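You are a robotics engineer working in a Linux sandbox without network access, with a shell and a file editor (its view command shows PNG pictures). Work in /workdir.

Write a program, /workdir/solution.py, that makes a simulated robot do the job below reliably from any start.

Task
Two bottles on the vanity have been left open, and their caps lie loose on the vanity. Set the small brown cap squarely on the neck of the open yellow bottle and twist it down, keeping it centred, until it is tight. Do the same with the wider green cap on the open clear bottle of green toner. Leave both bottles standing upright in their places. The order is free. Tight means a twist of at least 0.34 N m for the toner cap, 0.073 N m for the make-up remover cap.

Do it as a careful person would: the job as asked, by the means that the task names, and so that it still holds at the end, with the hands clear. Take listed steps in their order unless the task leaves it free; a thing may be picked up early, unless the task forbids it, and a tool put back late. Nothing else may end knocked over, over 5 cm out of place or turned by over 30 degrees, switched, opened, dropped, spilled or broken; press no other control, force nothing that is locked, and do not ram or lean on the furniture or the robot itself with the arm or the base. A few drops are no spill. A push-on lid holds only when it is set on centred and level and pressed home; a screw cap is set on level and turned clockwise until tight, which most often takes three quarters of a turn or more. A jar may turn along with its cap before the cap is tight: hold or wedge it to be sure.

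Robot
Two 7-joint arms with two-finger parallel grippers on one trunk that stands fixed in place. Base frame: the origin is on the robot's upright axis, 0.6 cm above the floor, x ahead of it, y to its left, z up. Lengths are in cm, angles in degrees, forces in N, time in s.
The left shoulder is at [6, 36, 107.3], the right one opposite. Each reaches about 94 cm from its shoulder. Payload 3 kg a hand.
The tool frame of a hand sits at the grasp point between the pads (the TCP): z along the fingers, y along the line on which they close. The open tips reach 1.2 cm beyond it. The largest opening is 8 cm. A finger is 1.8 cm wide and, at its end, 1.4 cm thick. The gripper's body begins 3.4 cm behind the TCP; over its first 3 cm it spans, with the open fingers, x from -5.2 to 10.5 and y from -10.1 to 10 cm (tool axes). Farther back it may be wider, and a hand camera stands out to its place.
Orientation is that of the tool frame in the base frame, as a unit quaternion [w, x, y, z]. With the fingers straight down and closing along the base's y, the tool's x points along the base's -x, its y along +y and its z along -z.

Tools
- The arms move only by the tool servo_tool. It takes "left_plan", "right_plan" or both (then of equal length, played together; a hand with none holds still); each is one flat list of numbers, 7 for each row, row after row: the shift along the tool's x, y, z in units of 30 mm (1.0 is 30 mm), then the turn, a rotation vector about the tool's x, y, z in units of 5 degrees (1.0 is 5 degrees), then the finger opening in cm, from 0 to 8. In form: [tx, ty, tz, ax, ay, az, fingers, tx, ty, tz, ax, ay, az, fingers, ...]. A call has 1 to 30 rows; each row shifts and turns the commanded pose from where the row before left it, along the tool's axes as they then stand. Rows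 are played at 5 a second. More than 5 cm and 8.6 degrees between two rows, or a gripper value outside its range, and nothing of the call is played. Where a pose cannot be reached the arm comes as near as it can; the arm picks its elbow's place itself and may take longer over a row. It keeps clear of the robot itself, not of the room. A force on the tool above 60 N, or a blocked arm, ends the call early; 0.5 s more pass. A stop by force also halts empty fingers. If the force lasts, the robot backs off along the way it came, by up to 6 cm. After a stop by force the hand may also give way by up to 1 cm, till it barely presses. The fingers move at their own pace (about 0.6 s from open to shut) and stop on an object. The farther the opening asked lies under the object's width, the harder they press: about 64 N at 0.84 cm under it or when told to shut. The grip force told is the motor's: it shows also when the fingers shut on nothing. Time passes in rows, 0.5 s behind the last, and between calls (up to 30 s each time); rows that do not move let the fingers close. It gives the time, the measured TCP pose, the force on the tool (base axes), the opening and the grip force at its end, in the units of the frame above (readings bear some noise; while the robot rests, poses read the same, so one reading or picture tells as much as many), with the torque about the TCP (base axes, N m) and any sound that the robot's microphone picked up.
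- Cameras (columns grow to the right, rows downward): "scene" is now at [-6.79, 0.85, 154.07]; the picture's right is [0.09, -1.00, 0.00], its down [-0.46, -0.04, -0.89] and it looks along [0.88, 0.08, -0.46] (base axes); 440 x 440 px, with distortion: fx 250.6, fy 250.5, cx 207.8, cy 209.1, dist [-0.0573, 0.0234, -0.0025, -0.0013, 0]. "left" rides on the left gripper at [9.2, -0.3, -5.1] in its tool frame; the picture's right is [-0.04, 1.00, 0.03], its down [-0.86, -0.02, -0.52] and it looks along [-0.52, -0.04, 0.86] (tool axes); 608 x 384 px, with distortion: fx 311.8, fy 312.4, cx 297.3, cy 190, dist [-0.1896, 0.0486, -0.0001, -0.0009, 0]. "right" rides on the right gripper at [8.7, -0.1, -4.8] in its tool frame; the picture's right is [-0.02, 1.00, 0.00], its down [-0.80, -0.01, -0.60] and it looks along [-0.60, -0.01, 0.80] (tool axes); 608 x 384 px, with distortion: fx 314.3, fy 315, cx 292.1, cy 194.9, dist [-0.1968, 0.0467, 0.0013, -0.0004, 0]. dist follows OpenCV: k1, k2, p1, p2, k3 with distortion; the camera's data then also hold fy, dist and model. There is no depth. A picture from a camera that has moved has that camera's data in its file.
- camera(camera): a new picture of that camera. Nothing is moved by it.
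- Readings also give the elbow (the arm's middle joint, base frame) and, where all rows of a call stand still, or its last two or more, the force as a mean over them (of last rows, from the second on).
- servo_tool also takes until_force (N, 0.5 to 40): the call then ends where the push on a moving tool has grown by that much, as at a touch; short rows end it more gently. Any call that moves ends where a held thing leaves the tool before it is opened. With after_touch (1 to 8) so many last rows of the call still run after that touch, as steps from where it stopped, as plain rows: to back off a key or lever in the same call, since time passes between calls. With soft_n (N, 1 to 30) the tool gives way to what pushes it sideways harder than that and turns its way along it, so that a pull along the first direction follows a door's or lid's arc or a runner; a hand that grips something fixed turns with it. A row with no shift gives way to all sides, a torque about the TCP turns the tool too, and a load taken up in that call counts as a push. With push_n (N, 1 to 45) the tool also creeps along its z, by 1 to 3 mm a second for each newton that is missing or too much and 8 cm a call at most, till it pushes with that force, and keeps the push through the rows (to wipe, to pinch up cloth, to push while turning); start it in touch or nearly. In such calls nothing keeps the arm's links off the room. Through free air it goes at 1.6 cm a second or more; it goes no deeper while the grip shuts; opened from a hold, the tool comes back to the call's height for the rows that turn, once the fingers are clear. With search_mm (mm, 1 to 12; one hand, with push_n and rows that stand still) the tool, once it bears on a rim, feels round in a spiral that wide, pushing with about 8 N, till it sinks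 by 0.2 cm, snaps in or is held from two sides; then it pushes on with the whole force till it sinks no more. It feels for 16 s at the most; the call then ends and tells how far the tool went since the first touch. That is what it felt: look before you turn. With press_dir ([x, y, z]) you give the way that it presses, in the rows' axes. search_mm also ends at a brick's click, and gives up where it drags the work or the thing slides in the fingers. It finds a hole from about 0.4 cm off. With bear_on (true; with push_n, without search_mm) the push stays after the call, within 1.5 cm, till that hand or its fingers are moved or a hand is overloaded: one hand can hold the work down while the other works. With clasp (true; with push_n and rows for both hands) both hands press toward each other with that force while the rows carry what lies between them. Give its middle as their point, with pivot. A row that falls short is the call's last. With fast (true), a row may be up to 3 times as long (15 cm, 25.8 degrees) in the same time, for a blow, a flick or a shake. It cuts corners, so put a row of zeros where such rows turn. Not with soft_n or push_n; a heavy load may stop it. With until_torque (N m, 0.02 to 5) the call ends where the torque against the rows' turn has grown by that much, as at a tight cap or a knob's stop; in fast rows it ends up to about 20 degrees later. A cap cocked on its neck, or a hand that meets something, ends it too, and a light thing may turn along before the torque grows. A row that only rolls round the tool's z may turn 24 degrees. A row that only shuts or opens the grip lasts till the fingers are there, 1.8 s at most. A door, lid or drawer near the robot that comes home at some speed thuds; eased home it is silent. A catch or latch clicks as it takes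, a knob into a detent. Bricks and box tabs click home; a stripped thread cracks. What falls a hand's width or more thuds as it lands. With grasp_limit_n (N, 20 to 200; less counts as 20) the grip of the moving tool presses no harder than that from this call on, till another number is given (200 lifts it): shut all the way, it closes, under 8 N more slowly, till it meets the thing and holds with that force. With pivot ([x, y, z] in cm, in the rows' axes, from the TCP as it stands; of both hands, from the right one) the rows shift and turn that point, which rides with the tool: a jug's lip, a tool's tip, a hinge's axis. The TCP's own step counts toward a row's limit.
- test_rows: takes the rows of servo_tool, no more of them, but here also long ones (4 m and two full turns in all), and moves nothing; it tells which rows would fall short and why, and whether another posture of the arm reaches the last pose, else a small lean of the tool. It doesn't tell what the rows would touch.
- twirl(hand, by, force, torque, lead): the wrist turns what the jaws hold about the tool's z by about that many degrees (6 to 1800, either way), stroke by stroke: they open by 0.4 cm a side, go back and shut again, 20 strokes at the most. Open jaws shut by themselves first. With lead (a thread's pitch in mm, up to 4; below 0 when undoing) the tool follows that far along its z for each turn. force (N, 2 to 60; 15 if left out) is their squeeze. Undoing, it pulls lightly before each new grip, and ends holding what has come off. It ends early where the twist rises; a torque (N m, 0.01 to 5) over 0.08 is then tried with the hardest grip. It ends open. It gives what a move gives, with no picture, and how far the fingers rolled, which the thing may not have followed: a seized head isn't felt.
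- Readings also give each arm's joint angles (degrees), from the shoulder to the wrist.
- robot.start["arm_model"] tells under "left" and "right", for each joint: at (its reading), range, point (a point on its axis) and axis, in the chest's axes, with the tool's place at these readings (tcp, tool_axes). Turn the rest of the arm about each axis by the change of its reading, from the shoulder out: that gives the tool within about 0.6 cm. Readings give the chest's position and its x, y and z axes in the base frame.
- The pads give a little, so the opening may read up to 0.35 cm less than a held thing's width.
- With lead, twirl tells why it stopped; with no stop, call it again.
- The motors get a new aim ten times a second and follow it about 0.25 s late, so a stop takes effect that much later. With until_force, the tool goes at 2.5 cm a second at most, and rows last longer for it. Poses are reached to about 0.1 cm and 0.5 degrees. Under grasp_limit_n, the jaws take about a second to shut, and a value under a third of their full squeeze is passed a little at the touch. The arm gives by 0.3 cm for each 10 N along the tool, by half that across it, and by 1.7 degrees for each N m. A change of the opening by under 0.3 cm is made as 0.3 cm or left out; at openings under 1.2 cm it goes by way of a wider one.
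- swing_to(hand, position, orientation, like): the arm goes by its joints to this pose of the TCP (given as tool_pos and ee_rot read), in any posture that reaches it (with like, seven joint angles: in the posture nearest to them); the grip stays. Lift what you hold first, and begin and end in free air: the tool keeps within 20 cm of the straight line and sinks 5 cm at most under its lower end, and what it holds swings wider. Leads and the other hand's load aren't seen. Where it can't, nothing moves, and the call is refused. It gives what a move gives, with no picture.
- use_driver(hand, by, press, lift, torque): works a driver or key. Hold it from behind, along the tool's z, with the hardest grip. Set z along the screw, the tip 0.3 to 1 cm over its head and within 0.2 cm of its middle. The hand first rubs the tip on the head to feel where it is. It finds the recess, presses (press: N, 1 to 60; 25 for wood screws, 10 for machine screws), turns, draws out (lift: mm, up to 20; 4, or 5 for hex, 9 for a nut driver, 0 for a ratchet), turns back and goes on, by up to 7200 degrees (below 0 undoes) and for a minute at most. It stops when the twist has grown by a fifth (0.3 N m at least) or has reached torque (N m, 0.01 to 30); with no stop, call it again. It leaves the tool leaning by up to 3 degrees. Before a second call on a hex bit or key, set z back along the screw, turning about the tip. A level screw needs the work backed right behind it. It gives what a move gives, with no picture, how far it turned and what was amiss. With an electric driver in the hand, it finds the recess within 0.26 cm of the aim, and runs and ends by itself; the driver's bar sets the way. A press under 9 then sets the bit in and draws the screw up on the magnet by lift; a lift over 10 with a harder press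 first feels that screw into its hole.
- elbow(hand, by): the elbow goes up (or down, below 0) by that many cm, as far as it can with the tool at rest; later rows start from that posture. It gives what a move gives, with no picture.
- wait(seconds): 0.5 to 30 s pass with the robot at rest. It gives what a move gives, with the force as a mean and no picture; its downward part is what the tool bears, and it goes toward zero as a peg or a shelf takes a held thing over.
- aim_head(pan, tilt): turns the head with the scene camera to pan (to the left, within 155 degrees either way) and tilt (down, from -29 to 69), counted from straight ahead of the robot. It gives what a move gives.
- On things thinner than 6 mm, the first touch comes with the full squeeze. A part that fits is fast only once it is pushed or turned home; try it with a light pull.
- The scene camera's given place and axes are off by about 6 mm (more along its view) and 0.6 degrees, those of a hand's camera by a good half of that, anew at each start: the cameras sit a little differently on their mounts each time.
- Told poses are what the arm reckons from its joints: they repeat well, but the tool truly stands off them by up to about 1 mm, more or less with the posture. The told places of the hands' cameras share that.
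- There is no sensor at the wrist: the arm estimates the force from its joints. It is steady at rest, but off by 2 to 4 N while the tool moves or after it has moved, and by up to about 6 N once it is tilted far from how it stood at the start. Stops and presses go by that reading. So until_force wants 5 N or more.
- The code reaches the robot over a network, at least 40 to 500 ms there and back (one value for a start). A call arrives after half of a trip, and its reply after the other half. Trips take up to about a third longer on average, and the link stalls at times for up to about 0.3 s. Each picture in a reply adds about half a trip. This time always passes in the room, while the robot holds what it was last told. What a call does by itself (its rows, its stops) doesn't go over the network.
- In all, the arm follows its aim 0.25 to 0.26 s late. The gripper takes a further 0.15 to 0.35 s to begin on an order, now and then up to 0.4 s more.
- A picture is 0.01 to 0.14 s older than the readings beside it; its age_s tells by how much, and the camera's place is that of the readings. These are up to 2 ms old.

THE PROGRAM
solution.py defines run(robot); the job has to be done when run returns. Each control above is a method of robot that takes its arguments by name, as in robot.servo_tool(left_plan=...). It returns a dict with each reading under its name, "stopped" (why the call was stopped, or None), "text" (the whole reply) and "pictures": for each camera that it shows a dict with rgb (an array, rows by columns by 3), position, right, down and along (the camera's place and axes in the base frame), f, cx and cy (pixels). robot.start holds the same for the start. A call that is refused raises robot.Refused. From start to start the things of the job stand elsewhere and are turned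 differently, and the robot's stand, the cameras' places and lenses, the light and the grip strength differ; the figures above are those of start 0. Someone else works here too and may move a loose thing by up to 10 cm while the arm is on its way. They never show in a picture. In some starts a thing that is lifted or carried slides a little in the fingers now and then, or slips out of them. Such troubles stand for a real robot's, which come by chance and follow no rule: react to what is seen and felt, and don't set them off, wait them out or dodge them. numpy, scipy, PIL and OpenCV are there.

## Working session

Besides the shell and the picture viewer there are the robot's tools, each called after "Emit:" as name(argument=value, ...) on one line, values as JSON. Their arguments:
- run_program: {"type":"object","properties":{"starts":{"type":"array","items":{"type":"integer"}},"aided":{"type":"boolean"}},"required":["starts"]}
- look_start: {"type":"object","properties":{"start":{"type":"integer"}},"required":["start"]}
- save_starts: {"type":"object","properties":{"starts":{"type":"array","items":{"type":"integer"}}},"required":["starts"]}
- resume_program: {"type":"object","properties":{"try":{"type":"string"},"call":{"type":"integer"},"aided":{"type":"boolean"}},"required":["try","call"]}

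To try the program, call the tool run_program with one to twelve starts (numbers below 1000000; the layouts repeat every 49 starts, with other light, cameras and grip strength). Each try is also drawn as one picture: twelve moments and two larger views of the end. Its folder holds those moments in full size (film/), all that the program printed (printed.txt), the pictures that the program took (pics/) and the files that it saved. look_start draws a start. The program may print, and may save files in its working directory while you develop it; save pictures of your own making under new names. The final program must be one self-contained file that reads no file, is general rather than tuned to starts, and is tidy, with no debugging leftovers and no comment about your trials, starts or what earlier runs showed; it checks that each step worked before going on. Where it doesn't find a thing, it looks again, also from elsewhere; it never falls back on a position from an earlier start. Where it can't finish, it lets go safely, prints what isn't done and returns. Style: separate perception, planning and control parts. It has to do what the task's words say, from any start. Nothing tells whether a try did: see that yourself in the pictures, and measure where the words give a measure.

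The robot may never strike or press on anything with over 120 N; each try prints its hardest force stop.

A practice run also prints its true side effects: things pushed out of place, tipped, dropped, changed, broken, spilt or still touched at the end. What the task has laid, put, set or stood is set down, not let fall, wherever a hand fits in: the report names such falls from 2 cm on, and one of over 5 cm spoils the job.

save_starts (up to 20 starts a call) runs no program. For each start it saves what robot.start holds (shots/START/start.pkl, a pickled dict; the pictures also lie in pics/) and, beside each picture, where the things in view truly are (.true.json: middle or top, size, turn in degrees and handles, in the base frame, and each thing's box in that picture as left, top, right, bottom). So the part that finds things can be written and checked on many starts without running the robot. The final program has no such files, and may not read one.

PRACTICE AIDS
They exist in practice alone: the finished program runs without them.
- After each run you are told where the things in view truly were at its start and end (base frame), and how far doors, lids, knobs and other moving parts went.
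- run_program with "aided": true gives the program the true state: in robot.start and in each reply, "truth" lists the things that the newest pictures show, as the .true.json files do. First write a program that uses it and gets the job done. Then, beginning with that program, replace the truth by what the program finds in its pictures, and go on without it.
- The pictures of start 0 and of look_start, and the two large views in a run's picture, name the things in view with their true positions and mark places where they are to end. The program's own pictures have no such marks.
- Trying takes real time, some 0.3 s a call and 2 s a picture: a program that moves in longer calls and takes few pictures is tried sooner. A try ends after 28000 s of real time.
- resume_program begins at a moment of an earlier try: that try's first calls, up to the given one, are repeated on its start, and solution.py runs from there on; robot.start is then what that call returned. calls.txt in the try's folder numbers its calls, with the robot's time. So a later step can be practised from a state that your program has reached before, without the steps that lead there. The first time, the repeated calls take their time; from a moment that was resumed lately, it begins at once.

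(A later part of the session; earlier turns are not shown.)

Emit:
run_program(starts=[649,2003,2114,2231,2356,2467,2582,2699,2810,2935,3046,3178], aided=false)

```text
start 649: the program ran to its end; ended at 535 s after 303 calls; force stops 0; side effects: none; picture: runs/033_start649/film.png
truly, at the start (base frame, cm): make-up remover bottle middle [79.7, 16.7, 94.1], turned 18.0 degrees; toner bottle middle [61.2, 13.1, 94.9], turned -95.0 degrees; make-up remover cap middle [61.8, -6.4, 87.7], turned -83.0 degrees; emery board middle [87.0, 13.0, 116.7], turned 98.0 degrees; toner cap middle [54.8, 3.5, 87.8], turned -84.0 degrees; lip gloss middle [92.0, 13.9, 119.5], turned -83.0 degrees; blush compact lid middle [89.0, 11.7, 106.9], turned to -0.0 degrees (shut 0.0, open 125.0); lip gloss middle [89.8, 9.2, 119.5], turned -83.0 degrees; blush compact middle [89.0, 11.7, 106.1], turned -87.0 degrees; lipstick cap middle [90.3, -1.6, 119.4], turned -113.0 degrees; mascara middle [91.1, -3.6, 120.2], turned -83.0 degrees; blush compact lid middle [89.0, 11.6, 105.3], turned to -0.0 degrees (shut 0.0, open 125.0); eye pencil middle [94.1, 15.4, 122.1], turned -83.0 degrees; eye pencil middle [67.9, -0.6, 87.0], turned -1.0 degrees; lipstick middle [90.2, -1.6, 117.7], turned -113.0 degrees; mascara middle [91.4, 12.3, 110.2], turned 7.0 degrees
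truly, at the end (base frame, cm): make-up remover bottle middle [79.8, 16.7, 94.1], turned 18.0 degrees; toner bottle middle [61.4, 12.9, 94.9], turned -99.0 degrees; toner cap middle [61.4, 12.9, 102.2], turned 58.0 degrees; make-up remover cap middle [79.8, 16.7, 101.6], turned 53.0 degrees; emery board middle [87.0, 13.0, 116.7], turned 98.0 degrees; mascara middle [91.1, 14.6, 110.2], turned 7.0 degrees; blush compact lid middle [89.0, 11.7, 106.9], turned to -0.0 degrees (shut 0.0, open 125.0); lip gloss middle [92.0, 13.9, 119.5], turned -83.0 degrees; tweezers middle [65.5, 7.1, 87.0], turned -149.0 degrees; blush compact middle [89.0, 11.7, 106.1], turned -87.0 degrees; blush compact lid middle [89.0, 11.6, 105.3], turned to -0.0 degrees (shut 0.0, open 125.0); tweezers arm middle [65.7, 6.7, 87.0], turned to -0.0 degrees (shut 0.0, open 5.0); lip gloss middle [89.8, 9.2, 119.5], turned -83.0 degrees; blush compact middle [89.0, 11.6, 104.5], turned -83.0 degrees; mascara middle [91.4, 12.3, 110.2], turned 7.0 degrees; eye pencil middle [94.1, 15.4, 122.1], turned -83.0 degrees
truly, parts that move: blush compact lid turns from 0 (shut) to 125 (open) degrees: -0 at the start, -0 to -0 on the way, -0 at the end; blush compact lid turns from 0 (shut) to 125 (open) degrees: -0 at the start, -0 to -0 on the way, -0 at the end; tweezers arm turns from 0 (shut) to 5 (open) degrees: -0 at the start, -0 to -0 on the way, -0 at the end; tweezers arm turns from 0 (shut) to 5 (open) degrees: -0 at the start, -0 to -0 on the way, -0 at the end; tweezers arm turns from 0 (shut) to 5 (open) degrees: -0 at the start, -0 to -0 on the way, -0 at the end; blush compact lid turns from 0 (shut) to 125 (open) degrees: -0 at the start, -0 to -0 on the way, -0 at the end; organiser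 small upper drawer slides from 0 (shut) to 107 (open) mm: 0.3 at the start, 0.3 to 0.3 on the way, 0.3 at the end; organiser third drawer slides from 0 (shut) to 107 (open) mm: 0.2 at the start, 0.2 to 0.2 on the way, 0.2 at the end
The green cap stopped against 0.55 N m after 276 degrees.
The brown cap stopped against 0.25 N m after 272 degrees.
Both caps are tight and both bottles are back.

start 2003: the program ran to its end; ended at 547 s after 281 calls; force stops 0; side effects: none; picture: runs/033_start2003/film.png
truly, at the start (base frame, cm): make-up remover bottle middle [73.3, 12.8, 93.0], turned -31.0 degrees; toner bottle middle [61.7, 16.8, 93.8], turned 2.0 degrees; mascara middle [89.4, -4.2, 119.5], turned -86.0 degrees; lipstick cap middle [88.7, -2.1, 118.7], turned -117.0 degrees; lipstick cap middle [89.1, 0.0, 118.7], turned -116.0 degrees; lipstick cap middle [88.6, 2.2, 118.7], turned -116.0 degrees; lip gloss middle [91.6, -3.6, 109.4], turned 4.0 degrees; lash serum bottle middle [92.8, -2.0, 119.4], turned -117.0 degrees; false lashes box middle [88.6, -0.2, 104.9], turned -86.0 degrees; lash serum cap middle [92.8, -2.0, 125.8], turned -117.0 degrees; organiser small upper drawer middle [92.0, -0.2, 109.5], slid to 0.11 (shut 0.0, open 10.9); eye cream tube middle [88.4, 6.2, 118.2], turned -98.0 degrees; foundation box middle [92.8, 1.9, 119.9], turned -94.0 degrees; mascara middle [91.1, 3.2, 109.5], turned 4.0 degrees; lip gloss middle [88.8, 8.9, 118.8], turned -86.0 degrees; make-up remover cap middle [59.9, -5.5, 86.6], turned -86.0 degrees
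truly, at the end (base frame, cm): make-up remover bottle middle [73.3, 13.0, 93.0], turned -31.0 degrees; toner bottle middle [61.6, 16.6, 93.8], turned -1.0 degrees; toner cap middle [61.6, 16.6, 101.1], turned 51.0 degrees; make-up remover cap middle [73.3, 13.0, 100.5], turned 41.0 degrees; emery board middle [86.2, 12.9, 116.1], turned 96.0 degrees; mascara middle [90.2, 14.1, 109.5], turned 4.0 degrees; lip gloss middle [91.3, 13.5, 118.8], turned -86.0 degrees; blush compact lid middle [88.0, 11.4, 106.0], turned to -0.0 degrees (shut 0.0, open 125.0); blush compact middle [88.0, 11.4, 105.2], turned -90.0 degrees; lip gloss middle [88.8, 8.9, 118.8], turned -86.0 degrees; blush compact lid middle [88.0, 11.4, 104.4], turned to -0.0 degrees (shut 0.0, open 125.0); tweezers middle [63.9, 7.8, 85.9], turned -152.0 degrees; blush compact middle [88.0, 11.4, 103.6], turned -86.0 degrees; mascara middle [90.3, 11.8, 109.5], turned 4.0 degrees; tweezers arm middle [64.1, 7.4, 85.9], turned to -0.0 degrees (shut 0.0, open 5.0); eye pencil middle [93.5, 15.0, 120.8], turned -86.0 degrees
truly, parts that move: organiser small upper drawer slides from 0 (shut) to 109 (open) mm: 1.1 at the start, 1.1 to 1.1 on the way, 1.1 at the end; tweezers arm turns from 0 (shut) to 5 (open) degrees: -0 at the start, -0 to -0 on the way, -0 at the end; tweezers arm turns from 0 (shut) to 5 (open) degrees: -0 at the start, -0 to -0 on the way, -0 at the end; tweezers arm turns from 0 (shut) to 5 (open) degrees: -0 at the start, -0 to -0 on the way, -0 at the end; blush compact lid turns from 0 (shut) to 125 (open) degrees: -0 at the start, -0 to -0 on the way, -0 at the end; blush compact lid turns from 0 (shut) to 125 (open) degrees: -0 at the start, -0 to -0 on the way, -0 at the end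; blush compact lid turns from 0 (shut) to 125 (open) degrees: -0 at the start, -0 to -0 on the way, -0 at the end; organiser wide upper drawer slides from 0 (shut) to 109 (open) mm: 1.2 at the start, 1.2 to 1.2 on the way, 1.2 at the end
The green cap stopped against 0.55 N m after 271 degrees.
The brown cap stopped against 0.25 N m after 272 degrees.
Both caps are tight and both bottles are back.

start 2114: the program ran to its end; ended at 546 s after 277 calls; force stops 0; side effects: none; picture: runs/033_start2114/film.png
truly, at the start (base frame, cm): make-up remover bottle middle [79.7, 7.3, 94.5], turned -5.0 degrees; toner bottle middle [71.8, 11.2, 95.3], turned -53.0 degrees; mascara middle [90.4, -11.7, 119.7], turned -92.0 degrees; lipstick cap middle [89.9, -9.6, 118.9], turned -122.0 degrees; lipstick middle [89.9, -9.5, 117.2], turned -122.0 degrees; lipstick cap middle [90.5, -7.5, 118.9], turned -122.0 degrees; lipstick middle [90.5, -7.5, 117.2], turned -122.0 degrees; lip mask box middle [94.2, -11.8, 117.6], turned -92.0 degrees; lipstick cap middle [90.2, -5.4, 118.9], turned -122.0 degrees; lash serum cap middle [93.9, -9.9, 126.0], turned -122.0 degrees; lash serum bottle middle [93.9, -9.9, 119.7], turned -122.0 degrees; emery board middle [88.9, 5.1, 116.2], turned 89.0 degrees; tweezers middle [65.7, 3.2, 87.4], turned -158.0 degrees; toner cap middle [55.3, -0.4, 88.2], turned -88.0 degrees; tweezers arm middle [65.8, 2.7, 87.4], turned to -0.0 degrees (shut 0.0, open 5.0); foundation box middle [94.3, -6.0, 120.7], turned -100.0 degrees
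truly, at the end (base frame, cm): make-up remover bottle middle [79.7, 7.4, 94.5], turned -8.0 degrees; toner bottle middle [71.7, 11.9, 95.3], turned -49.0 degrees; toner cap middle [71.7, 11.9, 102.6], turned 64.0 degrees; make-up remover cap middle [79.7, 7.4, 102.0], turned 50.0 degrees; tail comb middle [72.4, -13.0, 87.1], turned 177.0 degrees; emery board middle [88.9, 5.1, 116.2], turned 89.0 degrees; tweezers middle [65.7, 3.2, 87.4], turned -158.0 degrees; eye pencil middle [67.0, -5.2, 87.4], turned -10.0 degrees
truly, parts that move: tweezers arm turns from 0 (shut) to 5 (open) degrees: -0 at the start, -0 to -0 on the way, -0 at the end; organiser small upper drawer slides from 0 (shut) to 104 (open) mm: 0.8 at the start, 0.8 to 0.8 on the way, 0.8 at the end; tweezers arm turns from 0 (shut) to 5 (open) degrees: -0 at the start, -0 to -0 on the way, -0 at the end; tweezers arm turns from 0 (shut) to 5 (open) degrees: -0 at the start, -0 to -0 on the way, -0 at the end; blush compact lid turns from 0 (shut) to 125 (open) degrees: -0 at the start, -0 to -0 on the way, -0 at the end; blush compact lid turns from 0 (shut) to 125 (open) degrees: -0 at the start, -0 to -0 on the way, -0 at the end; organiser wide upper drawer slides from 0 (shut) to 104 (open) mm: 0.7 at the start, 0.7 to 0.7 on the way, 0.7 at the end; eyeshadow quad lid turns from 0 (shut) to 125 (open) degrees: -0 at the start, -0 to -0 on the way, -0 at the end
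The green cap stopped against 0.55 N m after 271 degrees.
The brown cap stopped against 0.25 N m after 272 degrees.
Both caps are tight and both bottles are back.

start 2231: the program ran to its end; ended at 545 s after 300 calls; force stops 0; side effects: none; picture: runs/033_start2231/film.png
truly, at the start (base frame, cm): make-up remover bottle middle [83.3, 19.5, 93.0], turned -159.0 degrees; toner bottle middle [75.9, 17.3, 93.8], turned 146.0 degrees; make-up remover cap middle [69.7, -3.4, 86.6], turned -84.0 degrees; toner cap middle [63.0, 6.9, 86.6], turned -81.0 degrees; eye pencil middle [75.5, 2.2, 85.8], turned -2.0 degrees; tweezers arm middle [72.7, 6.3, 85.8], turned to -0.0 degrees (shut 0.0, open 5.0); tweezers middle [72.4, 6.7, 85.8], turned -148.0 degrees; tweezers arm middle [73.2, 9.8, 85.8], turned to -0.0 degrees (shut 0.0, open 5.0); tweezers middle [73.0, 10.2, 85.8], turned -150.0 degrees; tail comb middle [81.9, -4.6, 85.6], turned -175.0 degrees; powder brush middle [82.5, 0.0, 86.8], turned 12.0 degrees
truly, at the end (base frame, cm): make-up remover bottle middle [83.4, 19.3, 93.0], turned -159.0 degrees; toner bottle middle [76.0, 17.3, 93.8], turned 146.0 degrees; toner cap middle [76.0, 17.3, 101.0], turned -87.0 degrees; make-up remover cap middle [83.4, 19.3, 100.4], turned 51.0 degrees; tweezers middle [73.0, 10.2, 85.8], turned -150.0 degrees; tail comb middle [81.9, -4.6, 85.6], turned -175.0 degrees; tweezers arm middle [73.2, 9.8, 85.8], turned to -0.0 degrees (shut 0.0, open 5.0); emery board middle [95.3, 15.9, 116.0], turned 97.0 degrees; eye pencil middle [75.5, 2.2, 85.8], turned -2.0 degrees
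truly, parts that move: tweezers arm turns from 0 (shut) to 5 (open) degrees: -0 at the start, -0 to -0 on the way, -0 at the end; tweezers arm turns from 0 (shut) to 5 (open) degrees: -0 at the start, -0 to -0 on the way, -0 at the end; blush compact lid turns from 0 (shut) to 125 (open) degrees: -0 at the start, -0 to -0 on the way, -0 at the end; organiser small upper drawer slides from 0 (shut) to 109 (open) mm: 0.1 at the start, 0.1 to 0.1 on the way, 0.1 at the end; tweezers arm turns from 0 (shut) to 5 (open) degrees: -0 at the start, -0 to -0 on the way, -0 at the end; blush compact lid turns from 0 (shut) to 125 (open) degrees: -0 at the start, -0 to -0 on the way, -0 at the end; blush compact lid turns from 0 (shut) to 125 (open) degrees: -0 at the start, -0 to -0 on the way, -0 at the end; organiser wide upper drawer slides from 0 (shut) to 109 (open) mm: 0.1 at the start, 0.1 to 0.1 on the way, 0.1 at the end
The green cap stopped against 0.55 N m after 271 degrees.
The brown cap stopped against 0.25 N m after 271 degrees.
Both caps are tight and both bottles are back.

start 2356: the program ran to its end; ended at 653 s after 307 calls; force stops 0; side effects: none; picture: runs/033_start2356/film.png
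truly, at the start (base frame, cm): make-up remover bottle middle [82.1, 8.2, 93.9], turned 172.0 degrees; toner bottle middle [74.3, 10.9, 94.7], turned 123.0 degrees; make-up remover cap middle [69.1, -9.0, 87.5], turned -88.0 degrees; toner cap middle [62.5, 1.8, 87.5], turned -90.0 degrees; eye pencil middle [75.3, -3.9, 86.7], turned -6.0 degrees; tweezers arm middle [72.8, 0.4, 86.7], turned to -0.0 degrees (shut 0.0, open 5.0); tweezers middle [72.5, 0.8, 86.7], turned -152.0 degrees; tweezers arm middle [73.6, 3.9, 86.7], turned to -0.0 degrees (shut 0.0, open 5.0); tweezers middle [73.4, 4.3, 86.7], turned -154.0 degrees; powder brush middle [82.1, -6.6, 87.8], turned 8.0 degrees; tail comb middle [81.2, -11.1, 86.5], turned -179.0 degrees; lipstick cap middle [98.2, -6.7, 118.6], turned -118.0 degrees; mascara middle [98.8, -8.8, 119.4], turned -88.0 degrees; lipstick cap middle [98.6, -4.6, 118.6], turned -118.0 degrees; lipstick cap middle [98.2, -2.4, 118.6], turned -118.0 degrees; lip pencil middle [83.9, 0.6, 86.7], turned -176.0 degrees
truly, at the end (base frame, cm): make-up remover bottle middle [82.1, 8.1, 93.9], turned 171.0 degrees; toner bottle middle [74.2, 10.6, 94.7], turned 124.0 degrees; toner cap middle [74.2, 10.6, 101.9], turned 77.0 degrees; make-up remover cap middle [82.1, 8.1, 101.3], turned 48.0 degrees; tail comb middle [81.2, -11.1, 86.5], turned -179.0 degrees
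truly, parts that move: tweezers arm turns from 0 (shut) to 5 (open) degrees: -0 at the start, -0 to -0 on the way, -0 at the end; tweezers arm turns from 0 (shut) to 5 (open) degrees: -0 at the start, -0 to -0 on the way, -0 at the end; tweezers arm turns from 0 (shut) to 5 (open) degrees: -0 at the start, -0 to -0 on the way, -0 at the end; organiser small upper drawer slides from 0 (shut) to 105 (open) mm: 0 at the start, 0 to 0 on the way, 0 at the end; blush compact lid turns from 0 (shut) to 125 (open) degrees: -0 at the start, -0 to -0 on the way, -0 at the end; organiser wide upper drawer slides from 0 (shut) to 105 (open) mm: 0 at the start, 0 to 0 on the way, 0 at the end; eyeshadow quad lid turns from 0 (shut) to 125 (open) degrees: -0 at the start, -0 to -0 on the way, -0 at the end; right sink stopper slides from 0 (shut) to 14 (open) mm: 14 at the start, 14 to 14 on the way, 14 at the end
The green cap stopped against 0.55 N m after 272 degrees.
The brown cap stopped against 0.25 N m after 272 degrees.
Both caps are tight and both bottles are back.

start 2467: the program ran to its end; ended at 572 s after 296 calls; force stops 0; side effects: none; picture: runs/033_start2467/film.png
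truly, at the start (base frame, cm): make-up remover bottle middle [80.8, 20.0, 93.1], turned -129.0 degrees; toner bottle middle [69.7, 17.9, 93.9], turned -140.0 degrees; make-up remover cap middle [65.8, -2.5, 86.7], turned -83.0 degrees; toner cap middle [58.4, 6.0, 86.8], turned -85.0 degrees; eye pencil middle [71.9, 3.4, 86.0], turned -1.0 degrees; mascara middle [95.4, 0.8, 118.5], turned -83.0 degrees; tail comb middle [78.2, -3.1, 85.7], turned -174.0 degrees; lipstick cap middle [94.6, 2.6, 117.7], turned -113.0 degrees; tweezers arm middle [69.1, 7.3, 86.0], turned to -0.0 degrees (shut 0.0, open 5.0); tweezers middle [68.9, 7.7, 86.0], turned -147.0 degrees; powder brush middle [78.8, 1.3, 87.0], turned 13.0 degrees; lipstick cap middle [94.8, 4.7, 117.7], turned -113.0 degrees; lipstick cap middle [94.3, 6.8, 117.7], turned -113.0 degrees; lip gloss middle [97.3, 1.3, 108.7], turned 6.0 degrees; false lashes box middle [94.2, 4.5, 104.3], turned -83.0 degrees; tweezers arm middle [69.7, 10.6, 86.0], turned to -0.0 degrees (shut 0.0, open 5.0)
truly, at the end (base frame, cm): make-up remover bottle middle [80.7, 20.0, 93.1], turned -129.0 degrees; toner bottle middle [69.8, 17.7, 93.9], turned -140.0 degrees; toner cap middle [69.8, 17.7, 101.2], turned 50.0 degrees; make-up remover cap middle [80.7, 20.0, 100.6], turned 52.0 degrees; emery board middle [91.4, 16.8, 114.9], turned 98.0 degrees; tweezers middle [69.5, 11.0, 86.0], turned -149.0 degrees; tweezers arm middle [69.7, 10.6, 86.0], turned to -0.0 degrees (shut 0.0, open 5.0); tweezers middle [68.9, 7.7, 86.0], turned -147.0 degrees; tweezers arm middle [69.1, 7.3, 86.0], turned to -0.0 degrees (shut 0.0, open 5.0); mascara middle [95.3, 18.1, 108.7], turned 6.0 degrees; blush compact lid middle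 [93.1, 15.4, 105.2], turned to -0.0 degrees (shut 0.0, open 125.0); lip gloss middle [94.1, 13.2, 117.8], turned -83.0 degrees; lip gloss middle [96.3, 17.7, 117.8], turned -83.0 degrees; blush compact middle [93.2, 15.4, 104.4], turned -87.0 degrees; blush compact lid middle [93.2, 15.4, 103.7], turned to -0.0 degrees (shut 0.0, open 125.0); tail comb middle [78.2, -3.1, 85.7], turned -174.0 degrees
truly, parts that move: tweezers arm turns from 0 (shut) to 5 (open) degrees: -0 at the start, -0 to -0 on the way, -0 at the end; tweezers arm turns from 0 (shut) to 5 (open) degrees: -0 at the start, -0 to -0 on the way, -0 at the end; tweezers arm turns from 0 (shut) to 5 (open) degrees: -0 at the start, -0 to -0 on the way, -0 at the end; blush compact lid turns from 0 (shut) to 125 (open) degrees: -0 at the start, -0 to -0 on the way, -0 at the end; organiser small upper drawer slides from 0 (shut) to 104 (open) mm: 0.2 at the start, 0.2 to 0.2 on the way, 0.2 at the end; blush compact lid turns from 0 (shut) to 125 (open) degrees: -0 at the start, -0 to -0 on the way, -0 at the end; blush compact lid turns from 0 (shut) to 125 (open) degrees: -0 at the start, -0 to -0 on the way, -0 at the end; organiser wide upper drawer slides from 0 (shut) to 104 (open) mm: 0.6 at the start, 0.6 to 0.6 on the way, 0.6 at the end
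The green cap stopped against 0.55 N m after 271 degrees.
The brown cap stopped against 0.25 N m after 272 degrees.
Both caps are tight and both bottles are back.

start 2582: the program ran to its end; ended at 634 s after 347 calls; force stops 0; side effects: none; picture: runs/033_start2582/film.png
truly, at the start (base frame, cm): make-up remover bottle middle [82.2, 11.8, 94.4], turned -14.0 degrees; toner bottle middle [68.5, 15.7, 95.2], turned 8.0 degrees; make-up remover cap middle [66.4, -5.7, 88.0], turned -88.0 degrees; toner cap middle [59.9, 4.8, 88.0], turned -82.0 degrees; eye pencil middle [72.6, -0.5, 87.2], turned -6.0 degrees; lipstick cap middle [95.7, -3.2, 118.8], turned -118.0 degrees; mascara middle [96.3, -5.4, 119.6], turned -88.0 degrees; tweezers arm middle [70.1, 3.8, 87.2], turned to -0.0 degrees (shut 0.0, open 5.0); tweezers middle [69.9, 4.2, 87.2], turned -152.0 degrees; lipstick cap middle [96.1, -1.1, 118.8], turned -118.0 degrees; lipstick cap middle [95.7, 1.0, 118.8], turned -117.0 degrees; powder brush middle [79.4, -3.1, 88.3], turned 8.0 degrees; tail comb middle [78.4, -7.5, 87.0], turned -179.0 degrees; tweezers arm middle [71.0, 7.1, 87.2], turned to -0.0 degrees (shut 0.0, open 5.0); false lashes box middle [95.7, -1.2, 105.4], turned -88.0 degrees; tweezers middle [70.8, 7.5, 87.2], turned -155.0 degrees
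truly, at the end (base frame, cm): make-up remover bottle middle [82.1, 12.0, 94.4], turned -13.0 degrees; toner bottle middle [68.4, 16.0, 95.2], turned 11.0 degrees; toner cap middle [68.4, 16.0, 102.4], turned 56.0 degrees; make-up remover cap middle [82.1, 12.0, 101.8], turned -10.0 degrees; tweezers middle [70.8, 7.5, 87.2], turned -155.0 degrees; tweezers arm middle [71.0, 7.1, 87.2], turned to -0.0 degrees (shut 0.0, open 5.0); tail comb middle [78.4, -7.5, 87.0], turned -179.0 degrees; emery board middle [93.8, 11.4, 116.1], turned 95.0 degrees
truly, parts that move: tweezers arm turns from 0 (shut) to 5 (open) degrees: -0 at the start, -0 to -0 on the way, -0 at the end; tweezers arm turns from 0 (shut) to 5 (open) degrees: -0 at the start, -0 to -0 on the way, -0 at the end; tweezers arm turns from 0 (shut) to 5 (open) degrees: -0 at the start, -0 to -0 on the way, -0 at the end; blush compact lid turns from 0 (shut) to 125 (open) degrees: -0 at the start, -0 to -0 on the way, -0 at the end; organiser wide upper drawer slides from 0 (shut) to 104 (open) mm: 0.2 at the start, 0.2 to 0.2 on the way, 0.2 at the end; powder compact lid turns from 0 (shut) to 125 (open) degrees: -0 at the start, -0 to -0 on the way, -0 at the end; eyeshadow quad lid turns from 0 (shut) to 125 (open) degrees: -0 at the start, -0 to -0 on the way, -0 at the end; blush compact lid turns from 0 (shut) to 125 (open) degrees: -0 at the start, -0 to -0 on the way, -0 at the end
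The green cap stopped against 0.55 N m after 272 degrees.
close bottle: the right hand did not arrive (stopped in row 5 (right hand): the held thing left the tool; the commanded pose is now the measured one)
The brown cap stopped against 0.25 N m after 402 degrees.
Both caps are tight and both bottles are back.

start 2699: the program ran to its end; ended at 621 s after 298 calls; force stops 0; side effects: none; picture: runs/033_start2699/film.png
truly, at the start (base frame, cm): make-up remover bottle middle [82.1, 8.2, 93.9], turned 172.0 degrees; toner bottle middle [74.3, 10.9, 94.7], turned 123.0 degrees; make-up remover cap middle [69.1, -9.0, 87.5], turned -88.0 degrees; toner cap middle [62.5, 1.8, 87.5], turned -90.0 degrees; eye pencil middle [75.3, -3.9, 86.7], turned -6.0 degrees; tweezers arm middle [72.8, 0.4, 86.7], turned to -0.0 degrees (shut 0.0, open 5.0); tweezers middle [72.5, 0.8, 86.7], turned -152.0 degrees; tweezers arm middle [73.6, 3.9, 86.7], turned to -0.0 degrees (shut 0.0, open 5.0); tweezers middle [73.4, 4.3, 86.7], turned -154.0 degrees; powder brush middle [82.1, -6.6, 87.8], turned 8.0 degrees; tail comb middle [81.2, -11.1, 86.5], turned -179.0 degrees; lipstick cap middle [98.2, -6.7, 118.6], turned -118.0 degrees; mascara middle [98.8, -8.8, 119.4], turned -88.0 degrees
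truly, at the end (base frame, cm): make-up remover bottle middle [81.9, 8.3, 93.9], turned 171.0 degrees; toner bottle middle [74.4, 10.9, 94.7], turned 120.0 degrees; toner cap middle [74.4, 10.9, 101.9], turned 32.0 degrees; make-up remover cap middle [81.9, 8.3, 101.3], turned 39.0 degrees; tail comb middle [81.2, -11.1, 86.5], turned -179.0 degrees
truly, parts that move: tweezers arm turns from 0 (shut) to 5 (open) degrees: -0 at the start, -0 to -0 on the way, -0 at the end; tweezers arm turns from 0 (shut) to 5 (open) degrees: -0 at the start, -0 to -0 on the way, -0 at the end; tweezers arm turns from 0 (shut) to 5 (open) degrees: -0 at the start, -0 to -0 on the way, -0 at the end; organiser small upper drawer slides from 0 (shut) to 105 (open) mm: 0 at the start, 0 to 0 on the way, 0 at the end; blush compact lid turns from 0 (shut) to 125 (open) degrees: -0 at the start, -0 to -0 on the way, -0 at the end; blush compact lid turns from 0 (shut) to 125 (open) degrees: -0 at the start, -0 to -0 on the way, -0 at the end; organiser wide upper drawer slides from 0 (shut) to 105 (open) mm: 0 at the start, 0 to 0 on the way, 0 at the end; blush compact lid turns from 0 (shut) to 125 (open) degrees: -0 at the start, -0 to -0 on the way, -0 at the end
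The green cap stopped against 0.55 N m after 271 degrees.
The brown cap stopped against 0.25 N m after 272 degrees.
Both caps are tight and both bottles are back.

start 2810: the program ran to its end; ended at 569 s after 302 calls; force stops 0; side effects: none; picture: runs/033_start2810/film.png
truly, at the start (base frame, cm): make-up remover bottle middle [80.8, 20.0, 93.1], turned -129.0 degrees; toner bottle middle [69.7, 17.9, 93.9], turned -140.0 degrees; make-up remover cap middle [65.8, -2.5, 86.7], turned -83.0 degrees; mascara middle [95.4, 0.8, 118.5], turned -83.0 degrees; lipstick cap middle [94.6, 2.6, 117.7], turned -113.0 degrees; lipstick middle [94.6, 2.6, 116.0], turned -113.0 degrees; lipstick cap middle [94.8, 4.7, 117.7], turned -113.0 degrees; toner cap middle [58.4, 6.0, 86.8], turned -85.0 degrees; lipstick cap middle [94.3, 6.8, 117.7], turned -113.0 degrees; lipstick middle [94.8, 4.7, 116.0], turned -113.0 degrees; lipstick middle [94.3, 6.8, 116.0], turned -113.0 degrees; lash serum cap middle [98.5, 3.0, 124.7], turned -113.0 degrees; eye cream tube middle [93.8, 10.6, 117.1], turned -96.0 degrees; eye pencil middle [71.9, 3.4, 86.0], turned -1.0 degrees; lash serum bottle middle [98.5, 3.0, 118.4], turned -113.0 degrees; lip mask box middle [99.0, 1.0, 116.3], turned -83.0 degrees
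truly, at the end (base frame, cm): make-up remover bottle middle [80.8, 20.1, 93.1], turned -128.0 degrees; toner bottle middle [69.6, 17.9, 93.9], turned -139.0 degrees; toner cap middle [69.6, 17.9, 101.2], turned 51.0 degrees; make-up remover cap middle [80.8, 20.1, 100.6], turned 54.0 degrees; emery board middle [91.4, 16.8, 114.9], turned 98.0 degrees; tweezers middle [69.5, 11.0, 86.0], turned -149.0 degrees; tweezers arm middle [69.7, 10.6, 86.0], turned to -0.0 degrees (shut 0.0, open 5.0); tweezers middle [68.9, 7.7, 86.0], turned -147.0 degrees; tweezers arm middle [69.1, 7.3, 86.0], turned to -0.0 degrees (shut 0.0, open 5.0); lip gloss middle [94.1, 13.2, 117.8], turned -83.0 degrees; blush compact lid middle [93.1, 15.4, 105.2], turned to -0.0 degrees (shut 0.0, open 125.0); mascara middle [95.3, 18.1, 108.7], turned 6.0 degrees; lip gloss middle [96.3, 17.7, 117.8], turned -83.0 degrees; blush compact middle [93.2, 15.4, 104.4], turned -87.0 degrees; tail comb middle [78.2, -3.1, 85.7], turned -174.0 degrees; blush compact lid middle [93.2, 15.4, 103.7], turned to -0.0 degrees (shut 0.0, open 125.0)
truly, parts that move: tweezers arm turns from 0 (shut) to 5 (open) degrees: -0 at the start, -0 to -0 on the way, -0 at the end; tweezers arm turns from 0 (shut) to 5 (open) degrees: -0 at the start, -0 to -0 on the way, -0 at the end; tweezers arm turns from 0 (shut) to 5 (open) degrees: -0 at the start, -0 to -0 on the way, -0 at the end; blush compact lid turns from 0 (shut) to 125 (open) degrees: -0 at the start, -0 to -0 on the way, -0 at the end; organiser small upper drawer slides from 0 (shut) to 104 (open) mm: 0.2 at the start, 0.2 to 0.2 on the way, 0.2 at the end; blush compact lid turns from 0 (shut) to 125 (open) degrees: -0 at the start, -0 to -0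 on the way, -0 at the end; blush compact lid turns from 0 (shut) to 125 (open) degrees: -0 at the start, -0 to -0 on the way, -0 at the end; organiser wide upper drawer slides from 0 (shut) to 104 (open) mm: 0.6 at the start, 0.6 to 0.6 on the way, 0.6 at the end
The green cap stopped against 0.55 N m after 261 degrees.
The brown cap stopped against 0.25 N m after 271 degrees.
Both caps are tight and both bottles are back.

start 2935: the program ran to its end; ended at 535 s after 301 calls; force stops 0; side effects: none; picture: runs/033_start2935/film.png
truly, at the start (base frame, cm): make-up remover bottle middle [74.0, 3.4, 93.4], turned 51.0 degrees; toner bottle middle [64.2, 6.2, 94.2], turned 111.0 degrees; make-up remover cap middle [58.1, -14.6, 87.0], turned -96.0 degrees; lipstick cap middle [87.8, -16.1, 118.3], turned -126.0 degrees; mascara middle [88.1, -18.2, 119.1], turned -96.0 degrees; lipstick middle [87.8, -16.1, 116.6], turned -126.0 degrees; toner cap middle [53.4, -3.7, 87.0], turned -96.0 degrees; lipstick cap middle [88.3, -14.1, 118.3], turned -125.0 degrees; eye pencil middle [64.8, -10.2, 86.2], turned -14.0 degrees; lipstick cap middle [88.3, -11.7, 118.3], turned -126.0 degrees; tweezers arm middle [62.8, -5.7, 86.2], turned to -0.0 degrees (shut 0.0, open 5.0); tweezers middle [62.7, -5.3, 86.2], turned -160.0 degrees; false lashes box middle [87.9, -14.1, 104.7], turned -96.0 degrees; eye cream tube middle [88.8, -7.7, 117.8], turned -108.0 degrees; tail comb middle [69.7, -18.1, 86.0], turned 173.0 degrees; lip gloss middle [90.2, -17.9, 109.2], turned -6.0 degrees
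truly, at the end (base frame, cm): make-up remover bottle middle [74.1, 3.3, 93.4], turned 51.0 degrees; toner bottle middle [64.4, 6.1, 94.2], turned 111.0 degrees; toner cap middle [64.4, 6.1, 101.4], turned 40.0 degrees; make-up remover cap middle [74.1, 3.3, 100.8], turned 60.0 degrees; tail comb middle [69.7, -18.1, 86.0], turned 173.0 degrees
truly, parts that move: tweezers arm turns from 0 (shut) to 5 (open) degrees: -0 at the start, -0 to -0 on the way, -0 at the end; tweezers arm turns from 0 (shut) to 5 (open) degrees: -0 at the start, -0 to -0 on the way, -0 at the end; tweezers arm turns from 0 (shut) to 5 (open) degrees: -0 at the start, -0 to -0 on the way, -0 at the end; blush compact lid turns from 0 (shut) to 125 (open) degrees: -0 at the start, -0 to -0 on the way, -0 at the end; organiser wide upper drawer slides from 0 (shut) to 105 (open) mm: 0.3 at the start, 0.3 to 0.3 on the way, 0.3 at the end; eyeshadow quad lid turns from 0 (shut) to 125 (open) degrees: -0 at the start, -0 to -0 on the way, -0 at the end; powder compact lid turns from 0 (shut) to 125 (open) degrees: -0 at the start, -0 to -0 on the way, -0 at the end; blush compact lid turns from 0 (shut) to 125 (open) degrees: -0 at the start, -0 to -0 on the way, -0 at the end
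The green cap stopped against 0.55 N m after 261 degrees.
The brown cap stopped against 0.25 N m after 272 degrees.
Both caps are tight and both bottles are back.

start 3046: the program ran to its end; ended at 612 s after 323 calls; force stops 0; side effects: none; picture: runs/033_start3046/film.png
truly, at the start (base frame, cm): make-up remover bottle middle [78.6, 14.3, 93.1], turned -88.0 degrees; toner bottle middle [68.1, 15.1, 93.9], turned -164.0 degrees; make-up remover cap middle [60.4, -6.5, 86.7], turned -88.0 degrees; mascara middle [89.6, -6.2, 119.4], turned -88.0 degrees; lipstick cap middle [88.9, -4.1, 118.6], turned -118.0 degrees; lipstick middle [88.9, -4.1, 116.9], turned -118.0 degrees; lipstick cap middle [89.3, -1.9, 118.6], turned -118.0 degrees; lipstick cap middle [89.0, 0.3, 118.6], turned -118.0 degrees; lip gloss middle [92.0, -5.4, 109.4], turned 2.0 degrees; false lashes box middle [89.1, -1.9, 104.8], turned -88.0 degrees; toner cap middle [54.5, 2.4, 86.7], turned -85.0 degrees; lash serum bottle middle [93.0, -4.0, 119.3], turned -118.0 degrees; eye pencil middle [67.1, -1.1, 85.9], turned -6.0 degrees; mascara middle [91.9, -3.2, 109.4], turned 2.0 degrees; eye cream tube middle [88.8, 4.3, 118.0], turned -100.0 degrees; lash serum cap middle [93.0, -4.0, 125.6], turned -118.0 degrees
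truly, at the end (base frame, cm): make-up remover bottle middle [78.6, 14.2, 93.1], turned -86.0 degrees; toner bottle middle [67.9, 15.2, 93.9], turned -169.0 degrees; toner cap middle [67.9, 15.2, 101.1], turned 54.0 degrees; make-up remover cap middle [78.6, 14.2, 100.5], turned 49.0 degrees; emery board middle [86.9, 11.0, 115.9], turned 93.0 degrees; mascara middle [91.3, 12.3, 109.4], turned 2.0 degrees; tweezers middle [65.3, 6.7, 85.9], turned -154.0 degrees; lip gloss middle [92.0, 11.5, 118.7], turned -88.0 degrees; blush compact lid middle [88.8, 9.4, 105.9], turned to -0.0 degrees (shut 0.0, open 125.0); tweezers arm middle [65.5, 6.3, 85.9], turned to -0.0 degrees (shut 0.0, open 5.0); lip gloss middle [89.4, 7.0, 118.7], turned -88.0 degrees; blush compact middle [88.8, 9.4, 105.1], turned -92.0 degrees; blush compact lid middle [88.8, 9.4, 104.3], turned to -0.0 degrees (shut 0.0, open 125.0); blush compact middle [88.8, 9.4, 103.6], turned -88.0 degrees; mascara middle [89.6, -6.2, 119.4], turned -88.0 degrees; mascara middle [91.4, 10.0, 109.4], turned 2.0 degrees
truly, parts that move: tweezers arm turns from 0 (shut) to 5 (open) degrees: -0 at the start, -0 to -0 on the way, -0 at the end; tweezers arm turns from 0 (shut) to 5 (open) degrees: -0 at the start, -0 to -0 on the way, -0 at the end; tweezers arm turns from 0 (shut) to 5 (open) degrees: -0 at the start, -0 to -0 on the way, -0 at the end; blush compact lid turns from 0 (shut) to 125 (open) degrees: -0 at the start, -0 to -0 on the way, -0 at the end; organiser small upper drawer slides from 0 (shut) to 108 (open) mm: 0 at the start, 0 to 0 on the way, 0 at the end; blush compact lid turns from 0 (shut) to 125 (open) degrees: -0 at the start, -0 to -0 on the way, -0 at the end; blush compact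 lid turns from 0 (shut) to 125 (open) degrees: -0 at the start, -0 to -0 on the way, -0 at the end; organiser wide upper drawer slides from 0 (shut) to 108 (open) mm: 0 at the start, 0 to 0 on the way, 0 at the end
close bottle: the right hand did not arrive (stopped in row 4 (right hand): the held thing left the tool; the commanded pose is now the measured one)
The green cap stopped against 0.55 N m after 272 degrees.
The brown cap stopped against 0.25 N m after 272 degrees.
Both caps are tight and both bottles are back.

start 3178: the program ran to its end; ended at 709 s after 397 calls; force stops 1, the hardest at 64 N; side effects: toner tipped; toner was pushed out of place; picture: runs/033_start3178/film.png
truly, at the start (base frame, cm): make-up remover bottle middle [81.7, 12.9, 94.0], turned 22.0 degrees; toner bottle middle [70.7, 12.0, 94.8], turned -87.0 degrees; make-up remover cap middle [67.6, -8.2, 87.6], turned -87.0 degrees; toner cap middle [60.6, 1.8, 87.7], turned -89.0 degrees; eye pencil middle [73.6, -2.9, 86.8], turned -5.0 degrees; mascara middle [97.6, -7.4, 119.7], turned -87.0 degrees; lipstick cap middle [96.9, -5.4, 118.9], turned -117.0 degrees; lipstick middle [96.9, -5.4, 117.2], turned -117.0 degrees; tweezers arm middle [71.0, 1.3, 86.8], turned to -0.0 degrees (shut 0.0, open 5.0); tweezers middle [70.8, 1.7, 86.8], turned -151.0 degrees; lipstick cap middle [97.3, -3.3, 118.9], turned -117.0 degrees; lipstick middle [97.3, -3.3, 117.2], turned -117.0 degrees
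truly, at the end (base frame, cm): make-up remover bottle middle [81.6, 12.8, 94.0], turned 22.0 degrees; toner bottle middle [60.7, -29.2, 88.3], turned 21.0 degrees; toner cap middle [63.3, -36.0, 88.3], turned -159.0 degrees; make-up remover cap middle [81.6, 12.8, 101.4], turned 65.0 degrees
truly, parts that move: tweezers arm turns from 0 (shut) to 5 (open) degrees: -0 at the start, -0 to -0 on the way, -0 at the end; tweezers arm turns from 0 (shut) to 5 (open) degrees: -0 at the start, -0 to -0 on the way, -0 at the end; tweezers arm turns from 0 (shut) to 5 (open) degrees: -0 at the start, -0 to -0 on the way, -0 at the end; blush compact lid turns from 0 (shut) to 125 (open) degrees: -0 at the start, -0 to -0 on the way, -0 at the end; blush compact lid turns from 0 (shut) to 125 (open) degrees: -0 at the start, -0 to -0 on the way, -0 at the end; right sink stopper slides from 0 (shut) to 14 (open) mm: 14 at the start, 14 to 14 on the way, 14 at the end; blush compact lid turns from 0 (shut) to 125 (open) degrees: -0 at the start, -0 to -0 on the way, -0 at the end; organiser wide upper drawer slides from 0 (shut) to 105 (open) mm: 0.3 at the start, 0.3 to 0.3 on the way, 0.3 at the end
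The green cap stopped against 0.55 N m after 271 degrees.
park: the right hand did not arrive (stopped in row 4 (right hand): the force on the tool passed its limit at 64 N (the readings are from after the stop); the commanded pose is now the measured one)
park: the toner bottle was not found
The brown cap stopped against 0.25 N m after 271 degrees.
return home: the toner bottle was not found
Not done: the toner bottle is not seen standing
```

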